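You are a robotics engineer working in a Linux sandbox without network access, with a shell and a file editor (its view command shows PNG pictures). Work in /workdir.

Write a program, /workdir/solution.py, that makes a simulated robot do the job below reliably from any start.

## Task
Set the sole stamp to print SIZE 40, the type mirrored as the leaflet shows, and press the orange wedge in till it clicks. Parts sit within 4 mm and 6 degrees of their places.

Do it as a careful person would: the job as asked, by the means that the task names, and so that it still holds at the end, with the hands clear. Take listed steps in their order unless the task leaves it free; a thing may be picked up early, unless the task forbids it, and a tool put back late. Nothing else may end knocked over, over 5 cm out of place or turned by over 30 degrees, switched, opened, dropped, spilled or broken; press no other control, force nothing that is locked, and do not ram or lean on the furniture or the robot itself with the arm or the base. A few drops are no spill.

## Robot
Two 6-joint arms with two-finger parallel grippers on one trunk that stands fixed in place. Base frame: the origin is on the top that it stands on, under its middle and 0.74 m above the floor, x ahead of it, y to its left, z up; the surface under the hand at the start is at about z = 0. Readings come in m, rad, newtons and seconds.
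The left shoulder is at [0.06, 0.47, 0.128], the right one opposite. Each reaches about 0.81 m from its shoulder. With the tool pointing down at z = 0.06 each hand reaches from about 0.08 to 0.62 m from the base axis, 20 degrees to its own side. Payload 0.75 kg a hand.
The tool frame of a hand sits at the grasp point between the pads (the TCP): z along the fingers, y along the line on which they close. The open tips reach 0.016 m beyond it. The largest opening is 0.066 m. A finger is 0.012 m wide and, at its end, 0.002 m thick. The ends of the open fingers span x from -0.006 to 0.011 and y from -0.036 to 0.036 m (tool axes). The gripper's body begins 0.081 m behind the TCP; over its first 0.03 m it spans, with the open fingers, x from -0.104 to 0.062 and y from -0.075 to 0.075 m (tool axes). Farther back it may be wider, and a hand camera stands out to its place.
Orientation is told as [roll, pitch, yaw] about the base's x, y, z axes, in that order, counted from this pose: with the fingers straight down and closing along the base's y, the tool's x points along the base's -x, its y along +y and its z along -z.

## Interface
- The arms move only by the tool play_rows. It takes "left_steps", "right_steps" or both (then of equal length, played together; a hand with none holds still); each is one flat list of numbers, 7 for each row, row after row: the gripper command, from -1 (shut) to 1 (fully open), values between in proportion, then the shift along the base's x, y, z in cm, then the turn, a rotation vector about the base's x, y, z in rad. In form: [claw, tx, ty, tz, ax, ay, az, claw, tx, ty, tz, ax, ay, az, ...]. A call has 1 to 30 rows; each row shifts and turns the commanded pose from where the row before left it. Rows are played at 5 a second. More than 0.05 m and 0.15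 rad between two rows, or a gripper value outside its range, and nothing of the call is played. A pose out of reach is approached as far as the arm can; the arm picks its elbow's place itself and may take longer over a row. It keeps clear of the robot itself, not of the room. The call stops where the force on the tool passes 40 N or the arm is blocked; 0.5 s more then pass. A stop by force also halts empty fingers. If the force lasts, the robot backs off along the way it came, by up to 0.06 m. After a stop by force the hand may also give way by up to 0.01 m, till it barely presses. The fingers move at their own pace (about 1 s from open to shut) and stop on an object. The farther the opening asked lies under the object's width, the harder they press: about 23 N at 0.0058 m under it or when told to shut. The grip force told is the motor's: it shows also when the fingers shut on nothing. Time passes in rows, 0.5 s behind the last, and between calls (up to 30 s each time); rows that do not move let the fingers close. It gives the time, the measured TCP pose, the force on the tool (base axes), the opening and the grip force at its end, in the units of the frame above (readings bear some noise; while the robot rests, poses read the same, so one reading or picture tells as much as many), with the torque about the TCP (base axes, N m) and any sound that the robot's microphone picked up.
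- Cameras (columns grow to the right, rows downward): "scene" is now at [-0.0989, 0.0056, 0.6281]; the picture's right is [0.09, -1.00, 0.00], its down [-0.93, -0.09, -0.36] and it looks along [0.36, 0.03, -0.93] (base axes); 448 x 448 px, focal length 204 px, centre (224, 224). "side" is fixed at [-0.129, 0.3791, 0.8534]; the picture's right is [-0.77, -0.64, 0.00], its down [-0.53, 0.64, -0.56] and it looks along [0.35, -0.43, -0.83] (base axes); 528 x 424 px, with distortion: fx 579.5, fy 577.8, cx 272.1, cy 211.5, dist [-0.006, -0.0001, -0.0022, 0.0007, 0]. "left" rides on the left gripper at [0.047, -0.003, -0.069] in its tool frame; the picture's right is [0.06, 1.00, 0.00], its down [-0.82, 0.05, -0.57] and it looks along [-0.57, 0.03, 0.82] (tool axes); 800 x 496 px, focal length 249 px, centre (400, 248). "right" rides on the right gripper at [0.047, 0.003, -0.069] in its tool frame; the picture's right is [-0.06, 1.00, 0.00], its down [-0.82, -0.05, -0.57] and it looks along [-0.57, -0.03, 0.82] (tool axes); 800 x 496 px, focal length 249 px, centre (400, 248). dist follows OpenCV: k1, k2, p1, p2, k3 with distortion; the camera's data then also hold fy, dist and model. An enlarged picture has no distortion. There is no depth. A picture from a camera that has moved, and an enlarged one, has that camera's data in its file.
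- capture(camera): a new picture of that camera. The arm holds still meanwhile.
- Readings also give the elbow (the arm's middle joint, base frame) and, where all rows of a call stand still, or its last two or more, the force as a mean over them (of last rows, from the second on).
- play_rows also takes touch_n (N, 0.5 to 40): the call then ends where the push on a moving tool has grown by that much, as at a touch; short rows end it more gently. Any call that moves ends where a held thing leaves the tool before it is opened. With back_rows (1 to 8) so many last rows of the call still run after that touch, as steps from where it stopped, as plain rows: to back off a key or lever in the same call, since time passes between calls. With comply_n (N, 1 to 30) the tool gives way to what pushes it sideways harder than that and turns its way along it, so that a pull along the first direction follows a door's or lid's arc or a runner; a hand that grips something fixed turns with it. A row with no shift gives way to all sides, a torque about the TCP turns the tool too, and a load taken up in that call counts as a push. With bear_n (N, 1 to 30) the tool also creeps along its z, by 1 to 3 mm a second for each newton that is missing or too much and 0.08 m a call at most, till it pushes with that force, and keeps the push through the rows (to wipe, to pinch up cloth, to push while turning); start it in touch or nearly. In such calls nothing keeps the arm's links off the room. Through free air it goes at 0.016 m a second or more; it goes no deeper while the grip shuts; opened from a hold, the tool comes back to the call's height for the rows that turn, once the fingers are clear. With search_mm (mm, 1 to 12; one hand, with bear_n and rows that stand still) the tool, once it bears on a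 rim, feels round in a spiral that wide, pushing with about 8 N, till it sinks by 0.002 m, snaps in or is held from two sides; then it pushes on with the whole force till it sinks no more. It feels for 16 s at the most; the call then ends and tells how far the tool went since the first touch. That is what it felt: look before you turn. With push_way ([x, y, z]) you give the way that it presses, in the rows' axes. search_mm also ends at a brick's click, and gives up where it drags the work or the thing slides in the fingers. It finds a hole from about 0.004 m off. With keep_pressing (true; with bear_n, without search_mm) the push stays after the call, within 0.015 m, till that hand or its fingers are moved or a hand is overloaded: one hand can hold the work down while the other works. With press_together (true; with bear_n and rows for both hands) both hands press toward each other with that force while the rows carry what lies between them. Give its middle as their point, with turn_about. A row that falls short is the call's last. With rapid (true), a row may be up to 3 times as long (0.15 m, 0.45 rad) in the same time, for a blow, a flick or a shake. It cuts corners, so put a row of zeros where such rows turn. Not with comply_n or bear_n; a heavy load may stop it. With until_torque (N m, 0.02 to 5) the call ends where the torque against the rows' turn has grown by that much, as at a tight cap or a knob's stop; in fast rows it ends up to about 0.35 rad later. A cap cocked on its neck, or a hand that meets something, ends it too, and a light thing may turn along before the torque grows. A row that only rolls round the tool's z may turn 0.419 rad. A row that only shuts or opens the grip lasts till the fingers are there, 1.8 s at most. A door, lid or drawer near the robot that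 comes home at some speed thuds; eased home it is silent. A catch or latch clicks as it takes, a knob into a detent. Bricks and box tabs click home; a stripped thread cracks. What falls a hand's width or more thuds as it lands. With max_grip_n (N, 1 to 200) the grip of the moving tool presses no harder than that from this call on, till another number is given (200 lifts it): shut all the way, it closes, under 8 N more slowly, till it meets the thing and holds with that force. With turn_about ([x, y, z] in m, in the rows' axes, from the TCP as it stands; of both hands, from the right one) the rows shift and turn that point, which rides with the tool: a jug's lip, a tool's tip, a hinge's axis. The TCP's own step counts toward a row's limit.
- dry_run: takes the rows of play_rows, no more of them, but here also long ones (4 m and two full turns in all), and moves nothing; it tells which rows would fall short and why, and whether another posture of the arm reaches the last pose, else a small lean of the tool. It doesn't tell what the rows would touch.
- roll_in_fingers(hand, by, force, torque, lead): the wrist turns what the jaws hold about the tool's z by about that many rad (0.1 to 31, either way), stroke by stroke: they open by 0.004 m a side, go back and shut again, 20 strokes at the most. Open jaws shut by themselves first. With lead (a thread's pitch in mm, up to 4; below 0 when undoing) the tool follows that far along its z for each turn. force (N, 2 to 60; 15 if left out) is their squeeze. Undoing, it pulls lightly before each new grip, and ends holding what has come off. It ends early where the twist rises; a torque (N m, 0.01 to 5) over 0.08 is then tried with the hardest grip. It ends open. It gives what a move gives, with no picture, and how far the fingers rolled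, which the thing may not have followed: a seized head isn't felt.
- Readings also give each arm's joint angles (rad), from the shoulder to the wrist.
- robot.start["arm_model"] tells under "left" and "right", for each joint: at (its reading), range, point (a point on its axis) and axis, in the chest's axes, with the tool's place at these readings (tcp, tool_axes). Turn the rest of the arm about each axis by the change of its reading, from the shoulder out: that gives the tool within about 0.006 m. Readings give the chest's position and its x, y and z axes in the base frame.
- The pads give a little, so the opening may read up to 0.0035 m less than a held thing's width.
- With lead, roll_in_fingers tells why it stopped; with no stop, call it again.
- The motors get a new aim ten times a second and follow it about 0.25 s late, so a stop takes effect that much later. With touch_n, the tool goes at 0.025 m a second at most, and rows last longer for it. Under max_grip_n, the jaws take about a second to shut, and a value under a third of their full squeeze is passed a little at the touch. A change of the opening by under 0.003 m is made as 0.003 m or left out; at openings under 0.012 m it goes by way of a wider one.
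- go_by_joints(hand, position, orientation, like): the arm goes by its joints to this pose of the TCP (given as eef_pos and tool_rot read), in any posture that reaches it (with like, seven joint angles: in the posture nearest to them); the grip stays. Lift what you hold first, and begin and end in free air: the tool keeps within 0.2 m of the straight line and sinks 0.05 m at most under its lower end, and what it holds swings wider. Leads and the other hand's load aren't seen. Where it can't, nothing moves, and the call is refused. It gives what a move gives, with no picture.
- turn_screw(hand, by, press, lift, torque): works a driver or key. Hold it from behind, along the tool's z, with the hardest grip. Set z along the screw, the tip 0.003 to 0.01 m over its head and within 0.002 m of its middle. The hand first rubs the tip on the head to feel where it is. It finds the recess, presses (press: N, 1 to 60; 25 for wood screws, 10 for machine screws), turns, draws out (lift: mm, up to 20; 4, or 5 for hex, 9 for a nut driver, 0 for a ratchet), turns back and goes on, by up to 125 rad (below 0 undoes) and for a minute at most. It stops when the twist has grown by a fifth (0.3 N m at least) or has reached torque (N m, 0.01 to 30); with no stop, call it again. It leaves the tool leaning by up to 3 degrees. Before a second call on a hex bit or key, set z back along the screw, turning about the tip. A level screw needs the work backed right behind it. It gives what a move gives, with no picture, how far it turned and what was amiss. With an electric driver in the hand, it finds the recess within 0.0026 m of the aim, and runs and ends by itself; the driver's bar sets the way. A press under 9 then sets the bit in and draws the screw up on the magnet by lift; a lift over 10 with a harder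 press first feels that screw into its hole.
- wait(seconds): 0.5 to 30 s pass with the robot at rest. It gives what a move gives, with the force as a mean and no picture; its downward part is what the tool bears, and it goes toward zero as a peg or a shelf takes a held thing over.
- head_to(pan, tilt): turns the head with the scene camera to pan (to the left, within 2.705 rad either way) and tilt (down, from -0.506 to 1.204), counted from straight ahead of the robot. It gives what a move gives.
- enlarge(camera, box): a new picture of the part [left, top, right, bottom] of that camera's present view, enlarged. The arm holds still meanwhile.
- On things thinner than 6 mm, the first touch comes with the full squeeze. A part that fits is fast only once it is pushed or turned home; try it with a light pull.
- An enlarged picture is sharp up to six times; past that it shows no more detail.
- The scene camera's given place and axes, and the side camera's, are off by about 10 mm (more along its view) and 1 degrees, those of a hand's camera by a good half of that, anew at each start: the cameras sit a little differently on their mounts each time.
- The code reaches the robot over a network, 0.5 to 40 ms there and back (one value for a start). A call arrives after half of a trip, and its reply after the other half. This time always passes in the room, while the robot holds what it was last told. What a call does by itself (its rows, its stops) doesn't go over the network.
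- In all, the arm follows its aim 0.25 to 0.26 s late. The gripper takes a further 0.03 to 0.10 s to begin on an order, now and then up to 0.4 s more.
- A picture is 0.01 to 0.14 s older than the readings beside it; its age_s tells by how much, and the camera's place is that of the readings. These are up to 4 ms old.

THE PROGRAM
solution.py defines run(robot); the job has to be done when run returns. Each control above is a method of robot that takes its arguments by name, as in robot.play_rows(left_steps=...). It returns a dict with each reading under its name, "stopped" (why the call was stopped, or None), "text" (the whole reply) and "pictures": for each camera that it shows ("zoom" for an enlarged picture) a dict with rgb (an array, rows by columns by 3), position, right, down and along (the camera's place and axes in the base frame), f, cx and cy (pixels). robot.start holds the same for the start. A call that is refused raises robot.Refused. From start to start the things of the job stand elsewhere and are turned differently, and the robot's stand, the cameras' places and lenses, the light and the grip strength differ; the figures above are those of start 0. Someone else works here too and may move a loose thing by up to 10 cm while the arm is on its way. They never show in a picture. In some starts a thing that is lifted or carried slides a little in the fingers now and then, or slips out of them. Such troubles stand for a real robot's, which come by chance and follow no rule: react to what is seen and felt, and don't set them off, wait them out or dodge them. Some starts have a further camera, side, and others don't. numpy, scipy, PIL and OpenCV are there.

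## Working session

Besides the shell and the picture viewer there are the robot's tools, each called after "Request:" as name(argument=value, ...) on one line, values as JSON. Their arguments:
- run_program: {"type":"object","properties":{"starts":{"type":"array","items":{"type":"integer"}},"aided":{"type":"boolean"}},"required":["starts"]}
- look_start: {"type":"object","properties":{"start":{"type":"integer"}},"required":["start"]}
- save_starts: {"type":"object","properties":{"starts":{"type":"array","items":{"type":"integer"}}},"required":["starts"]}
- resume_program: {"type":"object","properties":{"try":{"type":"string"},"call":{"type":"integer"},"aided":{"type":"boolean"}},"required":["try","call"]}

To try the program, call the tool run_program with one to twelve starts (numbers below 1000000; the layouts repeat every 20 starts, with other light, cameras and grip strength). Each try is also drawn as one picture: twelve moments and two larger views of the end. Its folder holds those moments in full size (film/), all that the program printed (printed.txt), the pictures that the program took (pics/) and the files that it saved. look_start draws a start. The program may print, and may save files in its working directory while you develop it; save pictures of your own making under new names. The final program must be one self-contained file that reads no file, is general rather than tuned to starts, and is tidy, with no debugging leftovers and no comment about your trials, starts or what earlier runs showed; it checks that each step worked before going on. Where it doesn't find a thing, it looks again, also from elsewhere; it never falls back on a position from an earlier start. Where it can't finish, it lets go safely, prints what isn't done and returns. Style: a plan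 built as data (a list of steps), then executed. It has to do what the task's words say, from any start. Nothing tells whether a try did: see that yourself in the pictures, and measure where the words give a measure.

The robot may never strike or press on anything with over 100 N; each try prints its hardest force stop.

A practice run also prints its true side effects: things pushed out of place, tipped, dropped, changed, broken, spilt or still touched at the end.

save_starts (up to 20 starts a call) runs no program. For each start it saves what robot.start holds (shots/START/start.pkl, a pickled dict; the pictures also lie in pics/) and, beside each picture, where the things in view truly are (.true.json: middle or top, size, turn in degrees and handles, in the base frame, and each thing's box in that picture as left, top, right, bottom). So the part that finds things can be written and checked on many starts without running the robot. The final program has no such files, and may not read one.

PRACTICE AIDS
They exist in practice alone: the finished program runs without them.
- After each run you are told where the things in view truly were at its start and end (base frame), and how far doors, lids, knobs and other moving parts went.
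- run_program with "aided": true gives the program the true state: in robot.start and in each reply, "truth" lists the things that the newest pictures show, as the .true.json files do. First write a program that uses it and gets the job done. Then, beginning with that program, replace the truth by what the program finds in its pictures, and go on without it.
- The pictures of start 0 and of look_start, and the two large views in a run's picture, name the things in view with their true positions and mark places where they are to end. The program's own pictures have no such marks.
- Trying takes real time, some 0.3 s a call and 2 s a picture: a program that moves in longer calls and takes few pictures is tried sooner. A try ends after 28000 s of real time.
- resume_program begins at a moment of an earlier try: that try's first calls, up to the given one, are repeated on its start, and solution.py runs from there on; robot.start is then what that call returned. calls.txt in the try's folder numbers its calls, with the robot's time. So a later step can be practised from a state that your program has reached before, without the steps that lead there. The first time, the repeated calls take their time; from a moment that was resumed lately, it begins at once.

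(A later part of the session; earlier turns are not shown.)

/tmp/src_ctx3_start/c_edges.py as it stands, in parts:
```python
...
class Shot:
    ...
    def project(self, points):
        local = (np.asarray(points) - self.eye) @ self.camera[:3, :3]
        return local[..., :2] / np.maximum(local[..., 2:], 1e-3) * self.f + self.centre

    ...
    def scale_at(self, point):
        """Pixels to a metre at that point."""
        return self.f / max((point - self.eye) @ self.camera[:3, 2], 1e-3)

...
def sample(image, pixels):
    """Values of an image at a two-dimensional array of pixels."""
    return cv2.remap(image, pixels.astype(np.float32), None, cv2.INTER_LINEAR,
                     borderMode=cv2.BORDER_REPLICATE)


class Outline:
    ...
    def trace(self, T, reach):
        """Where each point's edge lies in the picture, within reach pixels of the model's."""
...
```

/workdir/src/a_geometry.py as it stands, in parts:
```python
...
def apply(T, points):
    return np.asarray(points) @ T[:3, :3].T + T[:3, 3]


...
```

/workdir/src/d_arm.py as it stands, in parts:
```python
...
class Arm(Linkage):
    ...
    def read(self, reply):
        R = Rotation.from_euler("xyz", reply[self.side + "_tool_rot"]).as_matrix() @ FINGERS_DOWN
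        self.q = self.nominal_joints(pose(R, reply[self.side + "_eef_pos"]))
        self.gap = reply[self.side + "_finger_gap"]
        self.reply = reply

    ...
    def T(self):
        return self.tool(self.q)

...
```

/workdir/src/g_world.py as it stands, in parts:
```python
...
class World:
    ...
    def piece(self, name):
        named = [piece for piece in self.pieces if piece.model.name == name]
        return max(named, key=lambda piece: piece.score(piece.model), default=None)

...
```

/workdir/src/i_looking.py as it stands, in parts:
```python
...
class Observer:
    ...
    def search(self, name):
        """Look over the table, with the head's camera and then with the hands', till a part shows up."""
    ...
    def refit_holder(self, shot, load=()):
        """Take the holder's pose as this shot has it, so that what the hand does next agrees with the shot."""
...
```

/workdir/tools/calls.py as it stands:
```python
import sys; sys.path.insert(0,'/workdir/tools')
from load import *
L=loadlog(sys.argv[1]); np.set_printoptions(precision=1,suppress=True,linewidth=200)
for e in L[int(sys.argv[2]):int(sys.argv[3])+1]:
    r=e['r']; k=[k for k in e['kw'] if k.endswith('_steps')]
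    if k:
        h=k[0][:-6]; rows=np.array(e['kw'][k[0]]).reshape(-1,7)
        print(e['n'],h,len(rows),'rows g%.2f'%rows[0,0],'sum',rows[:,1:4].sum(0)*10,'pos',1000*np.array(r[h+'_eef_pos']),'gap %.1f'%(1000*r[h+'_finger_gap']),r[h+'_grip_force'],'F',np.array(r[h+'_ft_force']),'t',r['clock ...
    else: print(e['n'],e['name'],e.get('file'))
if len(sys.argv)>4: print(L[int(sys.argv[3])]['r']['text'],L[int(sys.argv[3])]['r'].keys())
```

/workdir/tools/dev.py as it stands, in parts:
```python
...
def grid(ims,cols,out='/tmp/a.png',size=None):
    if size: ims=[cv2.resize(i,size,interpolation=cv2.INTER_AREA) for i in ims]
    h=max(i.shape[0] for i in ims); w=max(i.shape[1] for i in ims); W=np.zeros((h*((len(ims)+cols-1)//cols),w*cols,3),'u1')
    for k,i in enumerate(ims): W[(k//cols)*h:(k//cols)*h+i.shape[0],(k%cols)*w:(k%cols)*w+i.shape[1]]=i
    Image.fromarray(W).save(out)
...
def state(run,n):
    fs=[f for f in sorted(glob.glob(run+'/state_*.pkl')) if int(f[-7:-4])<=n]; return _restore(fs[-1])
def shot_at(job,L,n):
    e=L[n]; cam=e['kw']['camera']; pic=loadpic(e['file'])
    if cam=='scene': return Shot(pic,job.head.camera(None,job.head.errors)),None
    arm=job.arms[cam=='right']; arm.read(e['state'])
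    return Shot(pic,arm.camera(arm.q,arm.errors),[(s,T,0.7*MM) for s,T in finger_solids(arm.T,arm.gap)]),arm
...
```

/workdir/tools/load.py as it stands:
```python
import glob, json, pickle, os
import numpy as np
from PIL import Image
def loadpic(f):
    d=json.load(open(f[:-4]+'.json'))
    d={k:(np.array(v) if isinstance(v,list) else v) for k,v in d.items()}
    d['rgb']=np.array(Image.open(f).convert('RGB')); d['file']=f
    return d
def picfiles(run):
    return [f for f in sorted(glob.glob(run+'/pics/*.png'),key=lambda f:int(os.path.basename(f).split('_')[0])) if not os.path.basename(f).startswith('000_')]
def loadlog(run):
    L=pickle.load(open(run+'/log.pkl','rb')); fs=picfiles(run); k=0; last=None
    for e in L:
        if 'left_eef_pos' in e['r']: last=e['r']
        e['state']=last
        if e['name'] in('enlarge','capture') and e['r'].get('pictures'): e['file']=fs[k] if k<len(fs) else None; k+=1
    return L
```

```bash
cd /workdir && awk -F'[][]' '$2>=75 && $2<=130' runs/010_start5/trace.txt | cut -c1-230 | head -90; python3 tools/calls.py runs/010_start5 112 126
```

```text
[75]   settled [ 0.8 -0.8 -0.3 -3.8 -4.3 -3.2]
[76]   load [-0.2  0.   0.1 -2.7 -8.2 -1.4] gap 21.1 ERR[ 1.3  2.7 -1.6] tilt 0/1
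[76]   holder moved [ 0.4 -0.1  0.1 -0.4  4.7 -1.2]
[76]   settled [ 0.1 -0.5 -0.3 -1.9 -0.5 -0.5]
[77]   contact glide miss [ 1.4 -1.3  0.4  0.5 -1.5 -2.5] F [ 0.7 -1.   1.6]
[77]   settled [ 1.4 -1.3  0.4  0.5 -1.5 -2.5]
[78]   contact glide miss [-2.9  1.1  0.1 11.9  3.6 -4.5] F [-6.9 12.1 -1. ]
[79]   gap 32.1 asked 32 force 0.1
[81]   holder moved [-0.1 -0.1 -0.1  2.3 -4.  -0.2]
[81] examined 4 [276.9   4.4  26.6] up[0 0 1] lean0.5 hd151.2 4:z+1=0.81 3:z-1=-0.17 3:z-1=-0.17 moved [-0.1  0.8 -2.1  0.3  9.2 -2.7] ERR[ 0.9  2.4 -2.4] tilt 1/0 inholder [ 1.6 -0.6 -1.1] up[0 0 1] lean0.5 hd-0.2
[81] PLAN spacer left down [176. 336.   5.] up[-1  0  0] lean0.0 hd-50.6 pitch 15 tip [0.5 0.  1. ] open 36 cost 3.6
[84] examined spacer [172.1 336.6   5.1] up[-1  0  0] lean0.1 hd110.1 spacer:x-1=0.96 spacer:x+1=0.57 spacer:x-1=0.46 moved [-0.9 -0.7  0.8  0.5  6.6  1.2] ERR[1.1 2.6 0.1] tilt 90/90 
[86]   settled [-0.2 -0.   1.5 -3.8 -0.4 -2.1]
[87]   TEXT ["left hand out of reach, approached as far as the arm can: row 4 (row 4: the arm would meet the robot's body; short by 0.003 m and 0.0 rad)", "left joints allow a turn about the tool's z of: [0.175, 0.0]"]
[87]   contact glide miss [-0.9  0.2  4.6  1.7  2.8 -6.8] F [1.7 2.2 3.7]
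[89]   settled [-1.1  0.4  3.5  4.1  5.5  1.2]
[90]   gap 20.8 asked 0 force 33.5
[93]   load [-0.7 -0.   0.2 -6.2 -0.4 -2.5] gap 20.8 ERR[1.7 1.8 0.3] tilt 91/91
[95]   settled [-1.3  0.2 -0.6  1.8  2.6 -1.1]
[96]   contact glide miss [-0.2 -0.1  1.3  1.6  1.6  2.2] F [-1.1  1.5 11.9]
[97]   gap 35.7 asked 36 force 0.1
[98] PLAN spacer left down [176.  336.   11.5] up[0 0 1] lean0.0 hd61.9 pitch 44 tip [-2.  0.  1.] open 36 cost 2.2
[101] examined spacer [175.5 336.4   4.1] up[-1  0  0] lean1.7 hd65.9 spacer:x-1=0.87 spacer:x-1=0.56 spacer:x-1=0.55 moved [ -0.3   0.5  -0.9  26.4 -11.9   4.3] ERR[ 0.5  2.4 -0.9] tilt 89/90 
[102]   settled [-0.2  0.7 -0.8  0.9  1.7 -0.5]
[103]   contact glide miss [-0.2 -0.  -0.2 -2.5 -2.3 -0.5] F [1.2 0.  2.9]
[103]   settled [-0.2 -0.  -0.2 -2.5 -2.3 -0.5]
[104]   gap 20.8 asked 0 force 32.6
[105] TROUBLE the left arm stopped: stopped in row 6 (left hand): the held thing left the tool; the commanded pose is now the measured one
[105] LETGO ('spacer', 0.0)
[106]   back_off [175.3 337.1  75.6]
[107]   gap 0.0 asked 0 force 25.9
[111]   survey spacer [187.4 345.    5.1] up[-1  0  0] lean0.4 hd-3.6 spacer:x-1=0.91 spacer:x-1=0.61 spacer:x+1=0.54 True ERR[2.4 3.  0.1] tilt 90/90
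[111] PLAN spacer left down [188.  348.   11.5] up[0 0 1] lean0.0 hd33.2 pitch 38 tip [-2.  0.  1.] open 36 cost 1.1
[113] examined spacer [186.1 345.    3.1] up[-1  0  0] lean1.9 hd52.9 spacer:x-1=0.96 spacer:x+1=0.53 spacer:x-1=0.53 moved [ -1.3  -0.1  -2.   26.9 -13.7   0.6] ERR[ 1.1  3.  -1.9] tilt 88/90 
[114]   settled [ 0.4  0.5  1.3  2.9 -8.2 -2.3]
[115]   contact glide miss [-1.7  1.4  0.5  4.   3.7  1.4] F [ 0.4 -1.   2.6]
[117]   settled [-0.8  0.7 -0.1  3.1  2.1 -0.5]
[118]   gap 20.8 asked 0 force 33.2
[122]   load [ 0.8 -0.1 -0.8 -0.7 21.7 -1.9] gap 20.8 ERR[2.  1.6 0.4] tilt 70/71
[123] LETGO ('spacer', 0.0208)
[124]   gap 20.8 asked 0 force 32.8
[124] LETGO None
[124] LETGO None
[124] SEARCH spacer
[124] LETGO None
[124] LETGO None
[124] LETGO None
[124] SEARCH spacer
[124] LETGO None
[124] LETGO None
[124] LETGO None
[124] SEARCH spacer
[124] LETGO None
[124] LETGO None
[124] LETGO None
[124] SEARCH spacer
[124] LETGO None
[124] LETGO None
[124] LETGO None
[124] SEARCH spacer
[124] LETGO None
[124] LETGO None
[124] LETGO None
[124] SEARCH spacer
[124] LETGO None
[124] LETGO None
[124] LETGO None
[124] SEARCH spacer
[124] LETGO None
[124] LETGO None
[124] LETGO None
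[124] SEARCH spacer
[124] LETGO None
[124] LETGO None
[124] LETGO None
[124] SEARCH spacer
[124] LETGO None
[124] LETGO None
[124] LETGO None
[124] SEARCH spacer
[124] LETGO None
[124] LETGO None
[124] LETGO None
[124] SEARCH spacer
[124] LETGO None
[124] LETGO None
[124] LETGO None
[124] SEARCH spacer
[124] LETGO None
[124] LETGO None
112 left 16 rows g0.09 sum [ -16.1  -66.6 -209.3] pos [201.7 345.4  78.4] gap 36.0 0.0 F [ 1.6 -1.   2.9] t 299.8  
113 enlarge runs/010_start5/pics/140_zoom.png
114 left 9 rows g0.09 sum [ -3.7  -2.2 -46.6] pos [201.  344.7  32.6] gap 36.0 0.0 F [0.9 1.2 3.7] t 302.6  
115 left 4 rows g0.09 sum [  1.5   1.9 -11.4] pos [199.3 345.7  21. ] gap 36.0 0.1 F [ 0.4 -1.   2.6] t 303.9  
116 left 2 rows g0.09 sum [ 3.8 -3.   1.2] pos [199.7 345.2  21.1] gap 36.0 0.0 F [-4.7  1.6  1. ] t 304.9  
117 left 2 rows g0.09 sum [ 0.6 -0.4 -0.2] pos [200.2 345.   20.4] gap 36.0 0.2 F [-4.2  2.8  2.6] t 305.8  
118 left 2 rows g-1.00 sum [0. 0. 0.] pos [200.5 344.9  20.5] gap 20.8 33.2 F [-4.2  0.2  1. ] t 307.0  
119 left 12 rows g-1.00 sum [ 0.4 -0.3 69.6] pos [199.2 344.4  86.3] gap 20.8 33.0 F [-1.5  0.3 -5.2] t 309.9  
120 left 30 rows g-1.00 sum [-33.8  14.3   6.5] pos [146.7 367.   80.9] gap 20.8 33.3 F [ 3.8 -1.4 -0.7] t 313.6  
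121 left 4 rows g-1.00 sum [  0.6  -4.2 -15.5] pos [147.2 362.7  66.3] gap 20.8 33.1 F [ 2.7 -0.5  1.8] t 314.9  
122 enlarge runs/010_start5/pics/150_zoom.png
123 left 22 rows g-1.00 sum [-160.9 -144.7   -5.1] pos [-11.7 217.   61.6] gap 20.8 33.5 F [ 0.8 -0.2  3.5] t 320.1  
124 left 2 rows g-1.00 sum [0. 0. 0.] pos [-11.4 217.   61.1] gap 20.8 32.8 F [2.2 0.9 2.2] t 321.1  
```

```bash
cd /workdir && cat > /tmp/t16.py <<'E'
exec(open('/workdir/tools/dev.py').read())
L=loadlog('runs/010_start5')
for n in (119,120,121,123):
    e=L[n]; print(n,[l for l in e['r']['text'].split('\n') if l.startswith(('left h','left j','left_j','left_t'))])
    rows=np.array(e['kw']['left_steps']).reshape(-1,7); print(rows[:,1:].round(2)[:30])
E
python3 /tmp/t16.py; head -c 1500 runs/010_start5/printed.txt
```

```text
119 ['left_tool_rot: [-0.044, 0.665, 0.586]', 'left_joint angles: [0.208, -0.162, 0.0, 2.421, 0.501, 1.381, 0.586]', "left joints allow a turn about the tool's z of: [3.491, -2.443]"]
[[ 0.18  0.11  1.02  0.   -0.01  0.01]
 [-0.01 -0.02  0.59 -0.    0.   -0.  ]
 [-0.01 -0.02  0.59 -0.    0.   -0.  ]
 [-0.01 -0.02  0.59 -0.    0.   -0.  ]
 [-0.01 -0.02  0.59 -0.    0.   -0.  ]
 [-0.01 -0.01  0.59 -0.    0.   -0.  ]
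 [-0.01 -0.01  0.59 -0.    0.   -0.  ]
 [-0.01 -0.01  0.59 -0.    0.   -0.  ]
 [-0.01 -0.01  0.59 -0.    0.   -0.  ]
 [-0.02 -0.01  0.59 -0.    0.   -0.  ]
 [-0.02 -0.01  0.59 -0.    0.   -0.  ]
 [ 0.    0.    0.    0.    0.    0.  ]]
120 ['left_tool_rot: [0.477, 0.328, 0.688]', 'left_joint angles: [0.628, -0.202, 0.0, 2.438, 0.164, 1.457, 1.171]', "left hand out of reach, approached as far as the arm can: row 14 (row 14: the arm would meet the robot's body; short by 0.005 m and 0.07 rad)", "left joints allow a turn about the tool's z of: [0.175, -1.745]"]
[[-0.   -0.05  0.78 -0.   -0.    0.  ]
 [-0.03  0.07  0.71  0.   -0.   -0.  ]
 [-0.87  0.03 -0.37  0.03  0.02 -0.01]
 [-0.33  0.04 -0.13  0.02  0.01 -0.01]
 [-0.37  0.06 -0.15  0.03  0.01 -0.01]
 [-0.41  0.08 -0.17  0.03  0.01 -0.01]
 [-0.47  0.12 -0.19  0.04  0.01 -0.01]
 [-0.52  0.16 -0.21  0.05  0.01 -0.01]
 [-0.56  0.22 -0.23  0.06  0.01 -0.02]
 [-0.58  0.28 -0.24  0.06  0.   -0.02]
 [-0.58  0.35 -0.25  0.07 -0.   -0.02]
 [-0.54  0.42 -0.24  0.08 -0.01 -0.02]
 [-0.47  0.48 -0.22  0.08 -0.02 -0.02]
 [-0.36  0.51 -0.19  0.08 -0.04 -0.02]
 [-0.22  0.51 -0.14  0.08 -0.05 -0.03]
 [-0.08  0.47 -0.09  0.08 -0.06 -0.03]
 [ 0.07  0.4  -0.03  0.07 -0.07 -0.03]
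 [ 0.19  0.29  0.02  0.06 -0.08 -0.03]
 [ 0.29  0.16  0.08  0.05 -0.09 -0.03]
 [ 0.35  0.02  0.13  0.04 -0.09 -0.03]
 [ 0.37 -0.12  0.17  0.02 -0.09 -0.03]
 [ 0.37 -0.23  0.19  0.01 -0.09 -0.03]
 [ 0.33 -0.32  0.21  0.   -0.08 -0.03]
 [ 0.28 -0.38  0.21 -0.01 -0.07 -0.03]
 [ 0.23 -0.4   0.21 -0.01 -0.06 -0.03]
 [ 0.18 -0.4   0.19 -0.01 -0.06 -0.02]
 [ 0.13 -0.38  0.18 -0.01 -0.05 -0.02]
 [ 0.1  -0.35  0.16 -0.01 -0.04 -0.02]
 [ 0.07 -0.31  0.14 -0.01 -0.03 -0.02]
 [ 0.05 -0.28  0.12 -0.01 -0.03 -0.01]]
121 ['left_tool_rot: [0.44, 0.29, 0.655]', 'left_joint angles: [0.672, -0.192, 0.0, 2.468, 0.152, 1.37, 1.194]', "left joints allow a turn about the tool's z of: [4.189, -1.745]"]
[[ 0.03 -0.25  0.11 -0.01 -0.02 -0.01]
 [ 0.02 -0.24  0.1  -0.01 -0.02 -0.01]
 [-0.01  0.04 -1.05  0.02  0.   -0.  ]
 [ 0.    0.04 -0.72  0.   -0.    0.  ]]
123 ['left_tool_rot: [-0.768, 0.166, -0.555]', 'left_joint angles: [1.424, -0.349, 0.0, 2.779, 1.351, 0.586, -0.202]', "left joints allow a turn about the tool's z of: [2.793, -1.396]"]
[[-0.51 -1.06 -0.03 -0.08  0.02 -0.04]
 [-0.21 -0.92  0.02 -0.07 -0.03 -0.04]
 [-0.28 -0.94  0.04 -0.07 -0.03 -0.04]
 [-0.35 -0.96  0.07 -0.07 -0.02 -0.04]
 [-0.43 -0.97  0.09 -0.07 -0.02 -0.04]
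 [-0.52 -0.97  0.11 -0.07 -0.02 -0.04]
 [-0.6  -0.95  0.12 -0.07 -0.02 -0.04]
 [-0.68 -0.93  0.13 -0.07 -0.02 -0.04]
 [-0.71 -0.79 -0.23 -0.04 -0.02 -0.04]
 [-0.83 -0.84  0.11 -0.06 -0.01 -0.04]
 [-0.89 -0.78  0.09 -0.06 -0.01 -0.04]
 [-0.94 -0.71  0.07 -0.06 -0.01 -0.04]
 [-0.99 -0.65  0.03 -0.06 -0.   -0.04]
 [-0.93 -0.54  0.08 -0.05 -0.01 -0.04]
 [-1.02 -0.5  -0.04 -0.05 -0.   -0.04]
 [-1.02 -0.43 -0.09 -0.05 -0.   -0.04]
 [-1.01 -0.36 -0.14 -0.04 -0.   -0.04]
 [-0.99 -0.3  -0.19 -0.04 -0.   -0.04]
 [-0.95 -0.24 -0.24 -0.04 -0.   -0.03]
 [-0.88 -0.17 -0.3  -0.03 -0.   -0.03]
 [-1.34 -0.47 -0.2  -0.04  0.01 -0.03]
 [ 0.    0.    0.    0.    0.    0.  ]]
Trouble: the left arm stopped: stopped in row 6 (left hand): the held thing left the tool; the commanded pose is now the measured one
Trouble: row 1 steps farther than a row can; nothing moved
Trouble: row 1 steps farther than a row can; nothing moved
Trouble: row 1 steps farther than a row can; nothing moved
Trouble: row 1 steps farther than a row can; nothing moved
Trouble: row 13 steps farther than a row can; nothing moved
Trouble: row 1 steps farther than a row can; nothing moved
Trouble: row 1 steps farther than a row can; nothing moved
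Trouble: row 1 steps farther than a row can; nothing moved
Trouble: row 13 steps farther than a row can; nothing moved
Trouble: row 1 steps farther than a row can; nothing moved
Trouble: row 1 steps farther than a row can; nothing moved
Trouble: row 1 steps farther than a row can; nothing moved
Trouble: row 13 steps farther than a row can; nothing moved
Trouble: row 1 steps farther than a row can; nothing moved
Trouble: row 1 steps farther than a row can; nothing moved
Trouble: row 1 steps farther than a row can; nothing moved
Trouble: row 13 steps farther than a row can; nothing moved
Trouble: row 1 steps farther than a row can; nothing moved
Trouble: row 1 steps farther than a row can; nothing moved
Trouble: row 1 steps farther than a row can; nothing moved
Trouble: row 13 steps farther than a row can; nothing moved
Trouble: row 1 steps farther than a row can; nothing moved
Trouble: row 1 steps farther than a row can; nothing moved
Trou
```

```bash
cd /workdir && grep -n "CHECK" runs/010_*/trace.txt | cut -c1-120 | head -20; cat /tmp/t12.py; sed -n 1,40p tools/load.py
```

```text
runs/010_start0/trace.txt:179:[206] CHECK ('0', '4', 'spacer', 'E', 'Z', 'I', 'S')
runs/010_start1/trace.txt:191:[235] CHECK ('0', '4', 'spacer', 'E', 'Z', 'I', 'S')
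runs/010_start1/trace.txt:244:[291] CHECK ('0', '4', 'spacer', 'E', 'Z', 'I', 'S', 'wedge')
runs/010_start4/trace.txt:179:[200] CHECK ('0', '4', 'spacer', 'E', 'Z', 'I', 'S')
runs/010_start4/trace.txt:191:[209] CHECK ('0', '4', 'spacer', 'E', 'Z', 'I', 'S')
runs/010_start4/trace.txt:203:[217] CHECK ('0', '4', 'spacer', 'E', 'Z', 'I', 'S')
runs/010_start4/trace.txt:215:[225] CHECK ('0', '4', 'spacer', 'E', 'Z', 'I', 'S')
runs/010_start4/trace.txt:227:[233] CHECK ('0', '4', 'spacer', 'E', 'Z', 'I', 'S')
runs/010_start4/trace.txt:239:[241] CHECK ('0', '4', 'spacer', 'E', 'Z', 'I', 'S')
runs/010_start4/trace.txt:254:[251] CHECK ('0', '4', 'spacer', 'E', 'Z', 'I', 'S')
exec(open('/workdir/tools/dev.py').read())
import re
ims=[]
for run in ('runs/010_start4','runs/010_start0'):
    L=loadlog(run); n=int(re.search(r'CHECK.*\n\[(\d+)\]',open(run+'/trace.txt').read()).group(1))
    job=state(run,n-1); shot,arm=shot_at(job,L,n); job.refit_holder(shot); w=job.world
    for p in w.in_slot():
        o=w.covers(p); f=locate(shot,p.model,p.T,rest_prior(1.5*DEG),5*MM,8*DEG,0,o); g=refine(shot,p.model,p.T,rest_prior(1.5*DEG),(8,6,4,3,2),o)
        print(n,p.model.name,'locate %.2f'%f.support,difference(f.T,p.T)[:3]/MM,'refine %.2f'%g.support,difference(g.T,p.T)[:3]/MM,'mis %.2f'%glyph_mismatch(shot,p.model,g.T,o) if len(p.model.strokes) else '')
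    ims.append(draw(shot,[])); ims.append(draw(shot,[(p.model,p.T) for p in w.in_slot()]))
grid(ims,2)
import glob, json, pickle, os
import numpy as np
from PIL import Image
def loadpic(f):
    d=json.load(open(f[:-4]+'.json'))
    d={k:(np.array(v) if isinstance(v,list) else v) for k,v in d.items()}
    d['rgb']=np.array(Image.open(f).convert('RGB')); d['file']=f
    return d
def picfiles(run):
    return [f for f in sorted(glob.glob(run+'/pics/*.png'),key=lambda f:int(os.path.basename(f).split('_')[0])) if not os.path.basename(f).startswith('000_')]
def loadlog(run):
    L=pickle.load(open(run+'/log.pkl','rb')); fs=picfiles(run); k=0; last=None
    for e in L:
        if 'left_eef_pos' in e['r']: last=e['r']
        e['state']=last
        if e['name'] in('enlarge','capture') and e['r'].get('pictures'): e['file']=fs[k] if k<len(fs) else None; k+=1
    return L
```

```bash
cd /workdir && cat > /tmp/t17.py <<'E'
exec(open('/workdir/tools/dev.py').read())
import re
ims=[]
for run in ('runs/010_start4','runs/010_start0','runs/010_start1'):
    L=loadlog(run); n=int(re.search(r'CHECK.*\n\[(\d+)\]',open(run+'/trace.txt').read()).group(1))
    job=state(run,n-1); w=job.world
    ns=[n]+[e['n'] for e in L[n:] if e['name']=='enlarge' and e['kw']['camera']=='scene'][:2]
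    for m in ns:
        shot,arm=shot_at(job,L,m)
        if arm: job.refit_holder(shot)
        sp=w.piece('spacer')
        def col(P): return sample(shot.rgb,shot.project(P)[None])[0].mean(0)
        print(run,m,'spacer top',col(apply(sp.T,np.array([[0,y,0.0115] for y in(-.005,0,.005)]))),'holder top',col(apply(w.holder.T,np.array([[x,0.022,0] for x in(-.05,0,.05)]))),col(apply(w.holder.T,np.array([[x,0,0] for x in(-.075,.075)]))),'slot',col(apply(w.holder.T,np.array([[0.053,0,-.012]]))),'tab',col(apply(w.holder.T,np.array([[0,0.05,-.008]]))))
        c=shot.project(w.holder.T[:3,3]).astype(int); s=shot.scale_at(w.holder.T[:3,3]); r=int(0.1*s)
        im=np.clip(shot.rgb,0,255).astype('u1'); im=np.pad(im,((r,r),(r,r),(0,0)))[c[1]:c[1]+2*r,c[0]:c[0]+2*r]
        ims.append(cv2.resize(im,(400,400),interpolation=cv2.INTER_CUBIC))
    ims+=[ims[-1]*0]*(3-len(ns))
grid(ims,3)
E
python3 /tmp/t17.py
```

```text
runs/010_start4 205 spacer top [68.14 74.26 75.18] holder top [56.36 63.86 67.97] [55.1  62.99 66.85] slot [35.91 39.94 42.52] tab [205.66 217.31 218.57]
runs/010_start4 208 spacer top [102.12  99.81  92.36] holder top [68.4  72.47 75.18] [73.17 77.99 80.87] slot [44.25 46.64 48.34] tab [157.6  159.32 155.52]
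runs/010_start4 209 spacer top [ 98.81 100.24  99.6 ] holder top [71.86 76.07 77.98] [74.68 79.64 82.87] slot [48.04 49.77 50.33] tab [159.92 162.6  158.23]
runs/010_start0 210 spacer top [87.86 90.07 86.28] holder top [66.44 72.25 72.85] [33.46 33.46 29.34] slot [44.29 46.9  46.07] tab [235.33 237.92 227.66]
runs/010_start0 212 spacer top [107.82 109.82 100.6 ] holder top [66.64 75.05 79.15] [78.01 86.59 89.73] slot [49.76 53.51 55.91] tab [153.22 162.03 159.74]
runs/010_start0 213 spacer top [85.53 71.22 56.51] holder top [88.8  73.53 55.46] [90.73 74.03 54.9 ] slot [92.2  75.57 56.05] tab [87.22 72.17 56.91]Traceback (most recent call last):
  File "/tmp/t17.py", line 16, in <module>
    ims.append(cv2.resize(im,(400,400),interpolation=cv2.INTER_CUBIC))
               ~~~~~~~~~~^^^^^^^^^^^^^^^^^^^^^^^^^^^^^^^^^^^^^^^^^^^^
cv2.error: OpenCV(4.12.0) /io/opencv/modules/imgproc/src/resize.cpp:4208: error: (-215:Assertion failed) !ssize.empty() in function 'resize'
```

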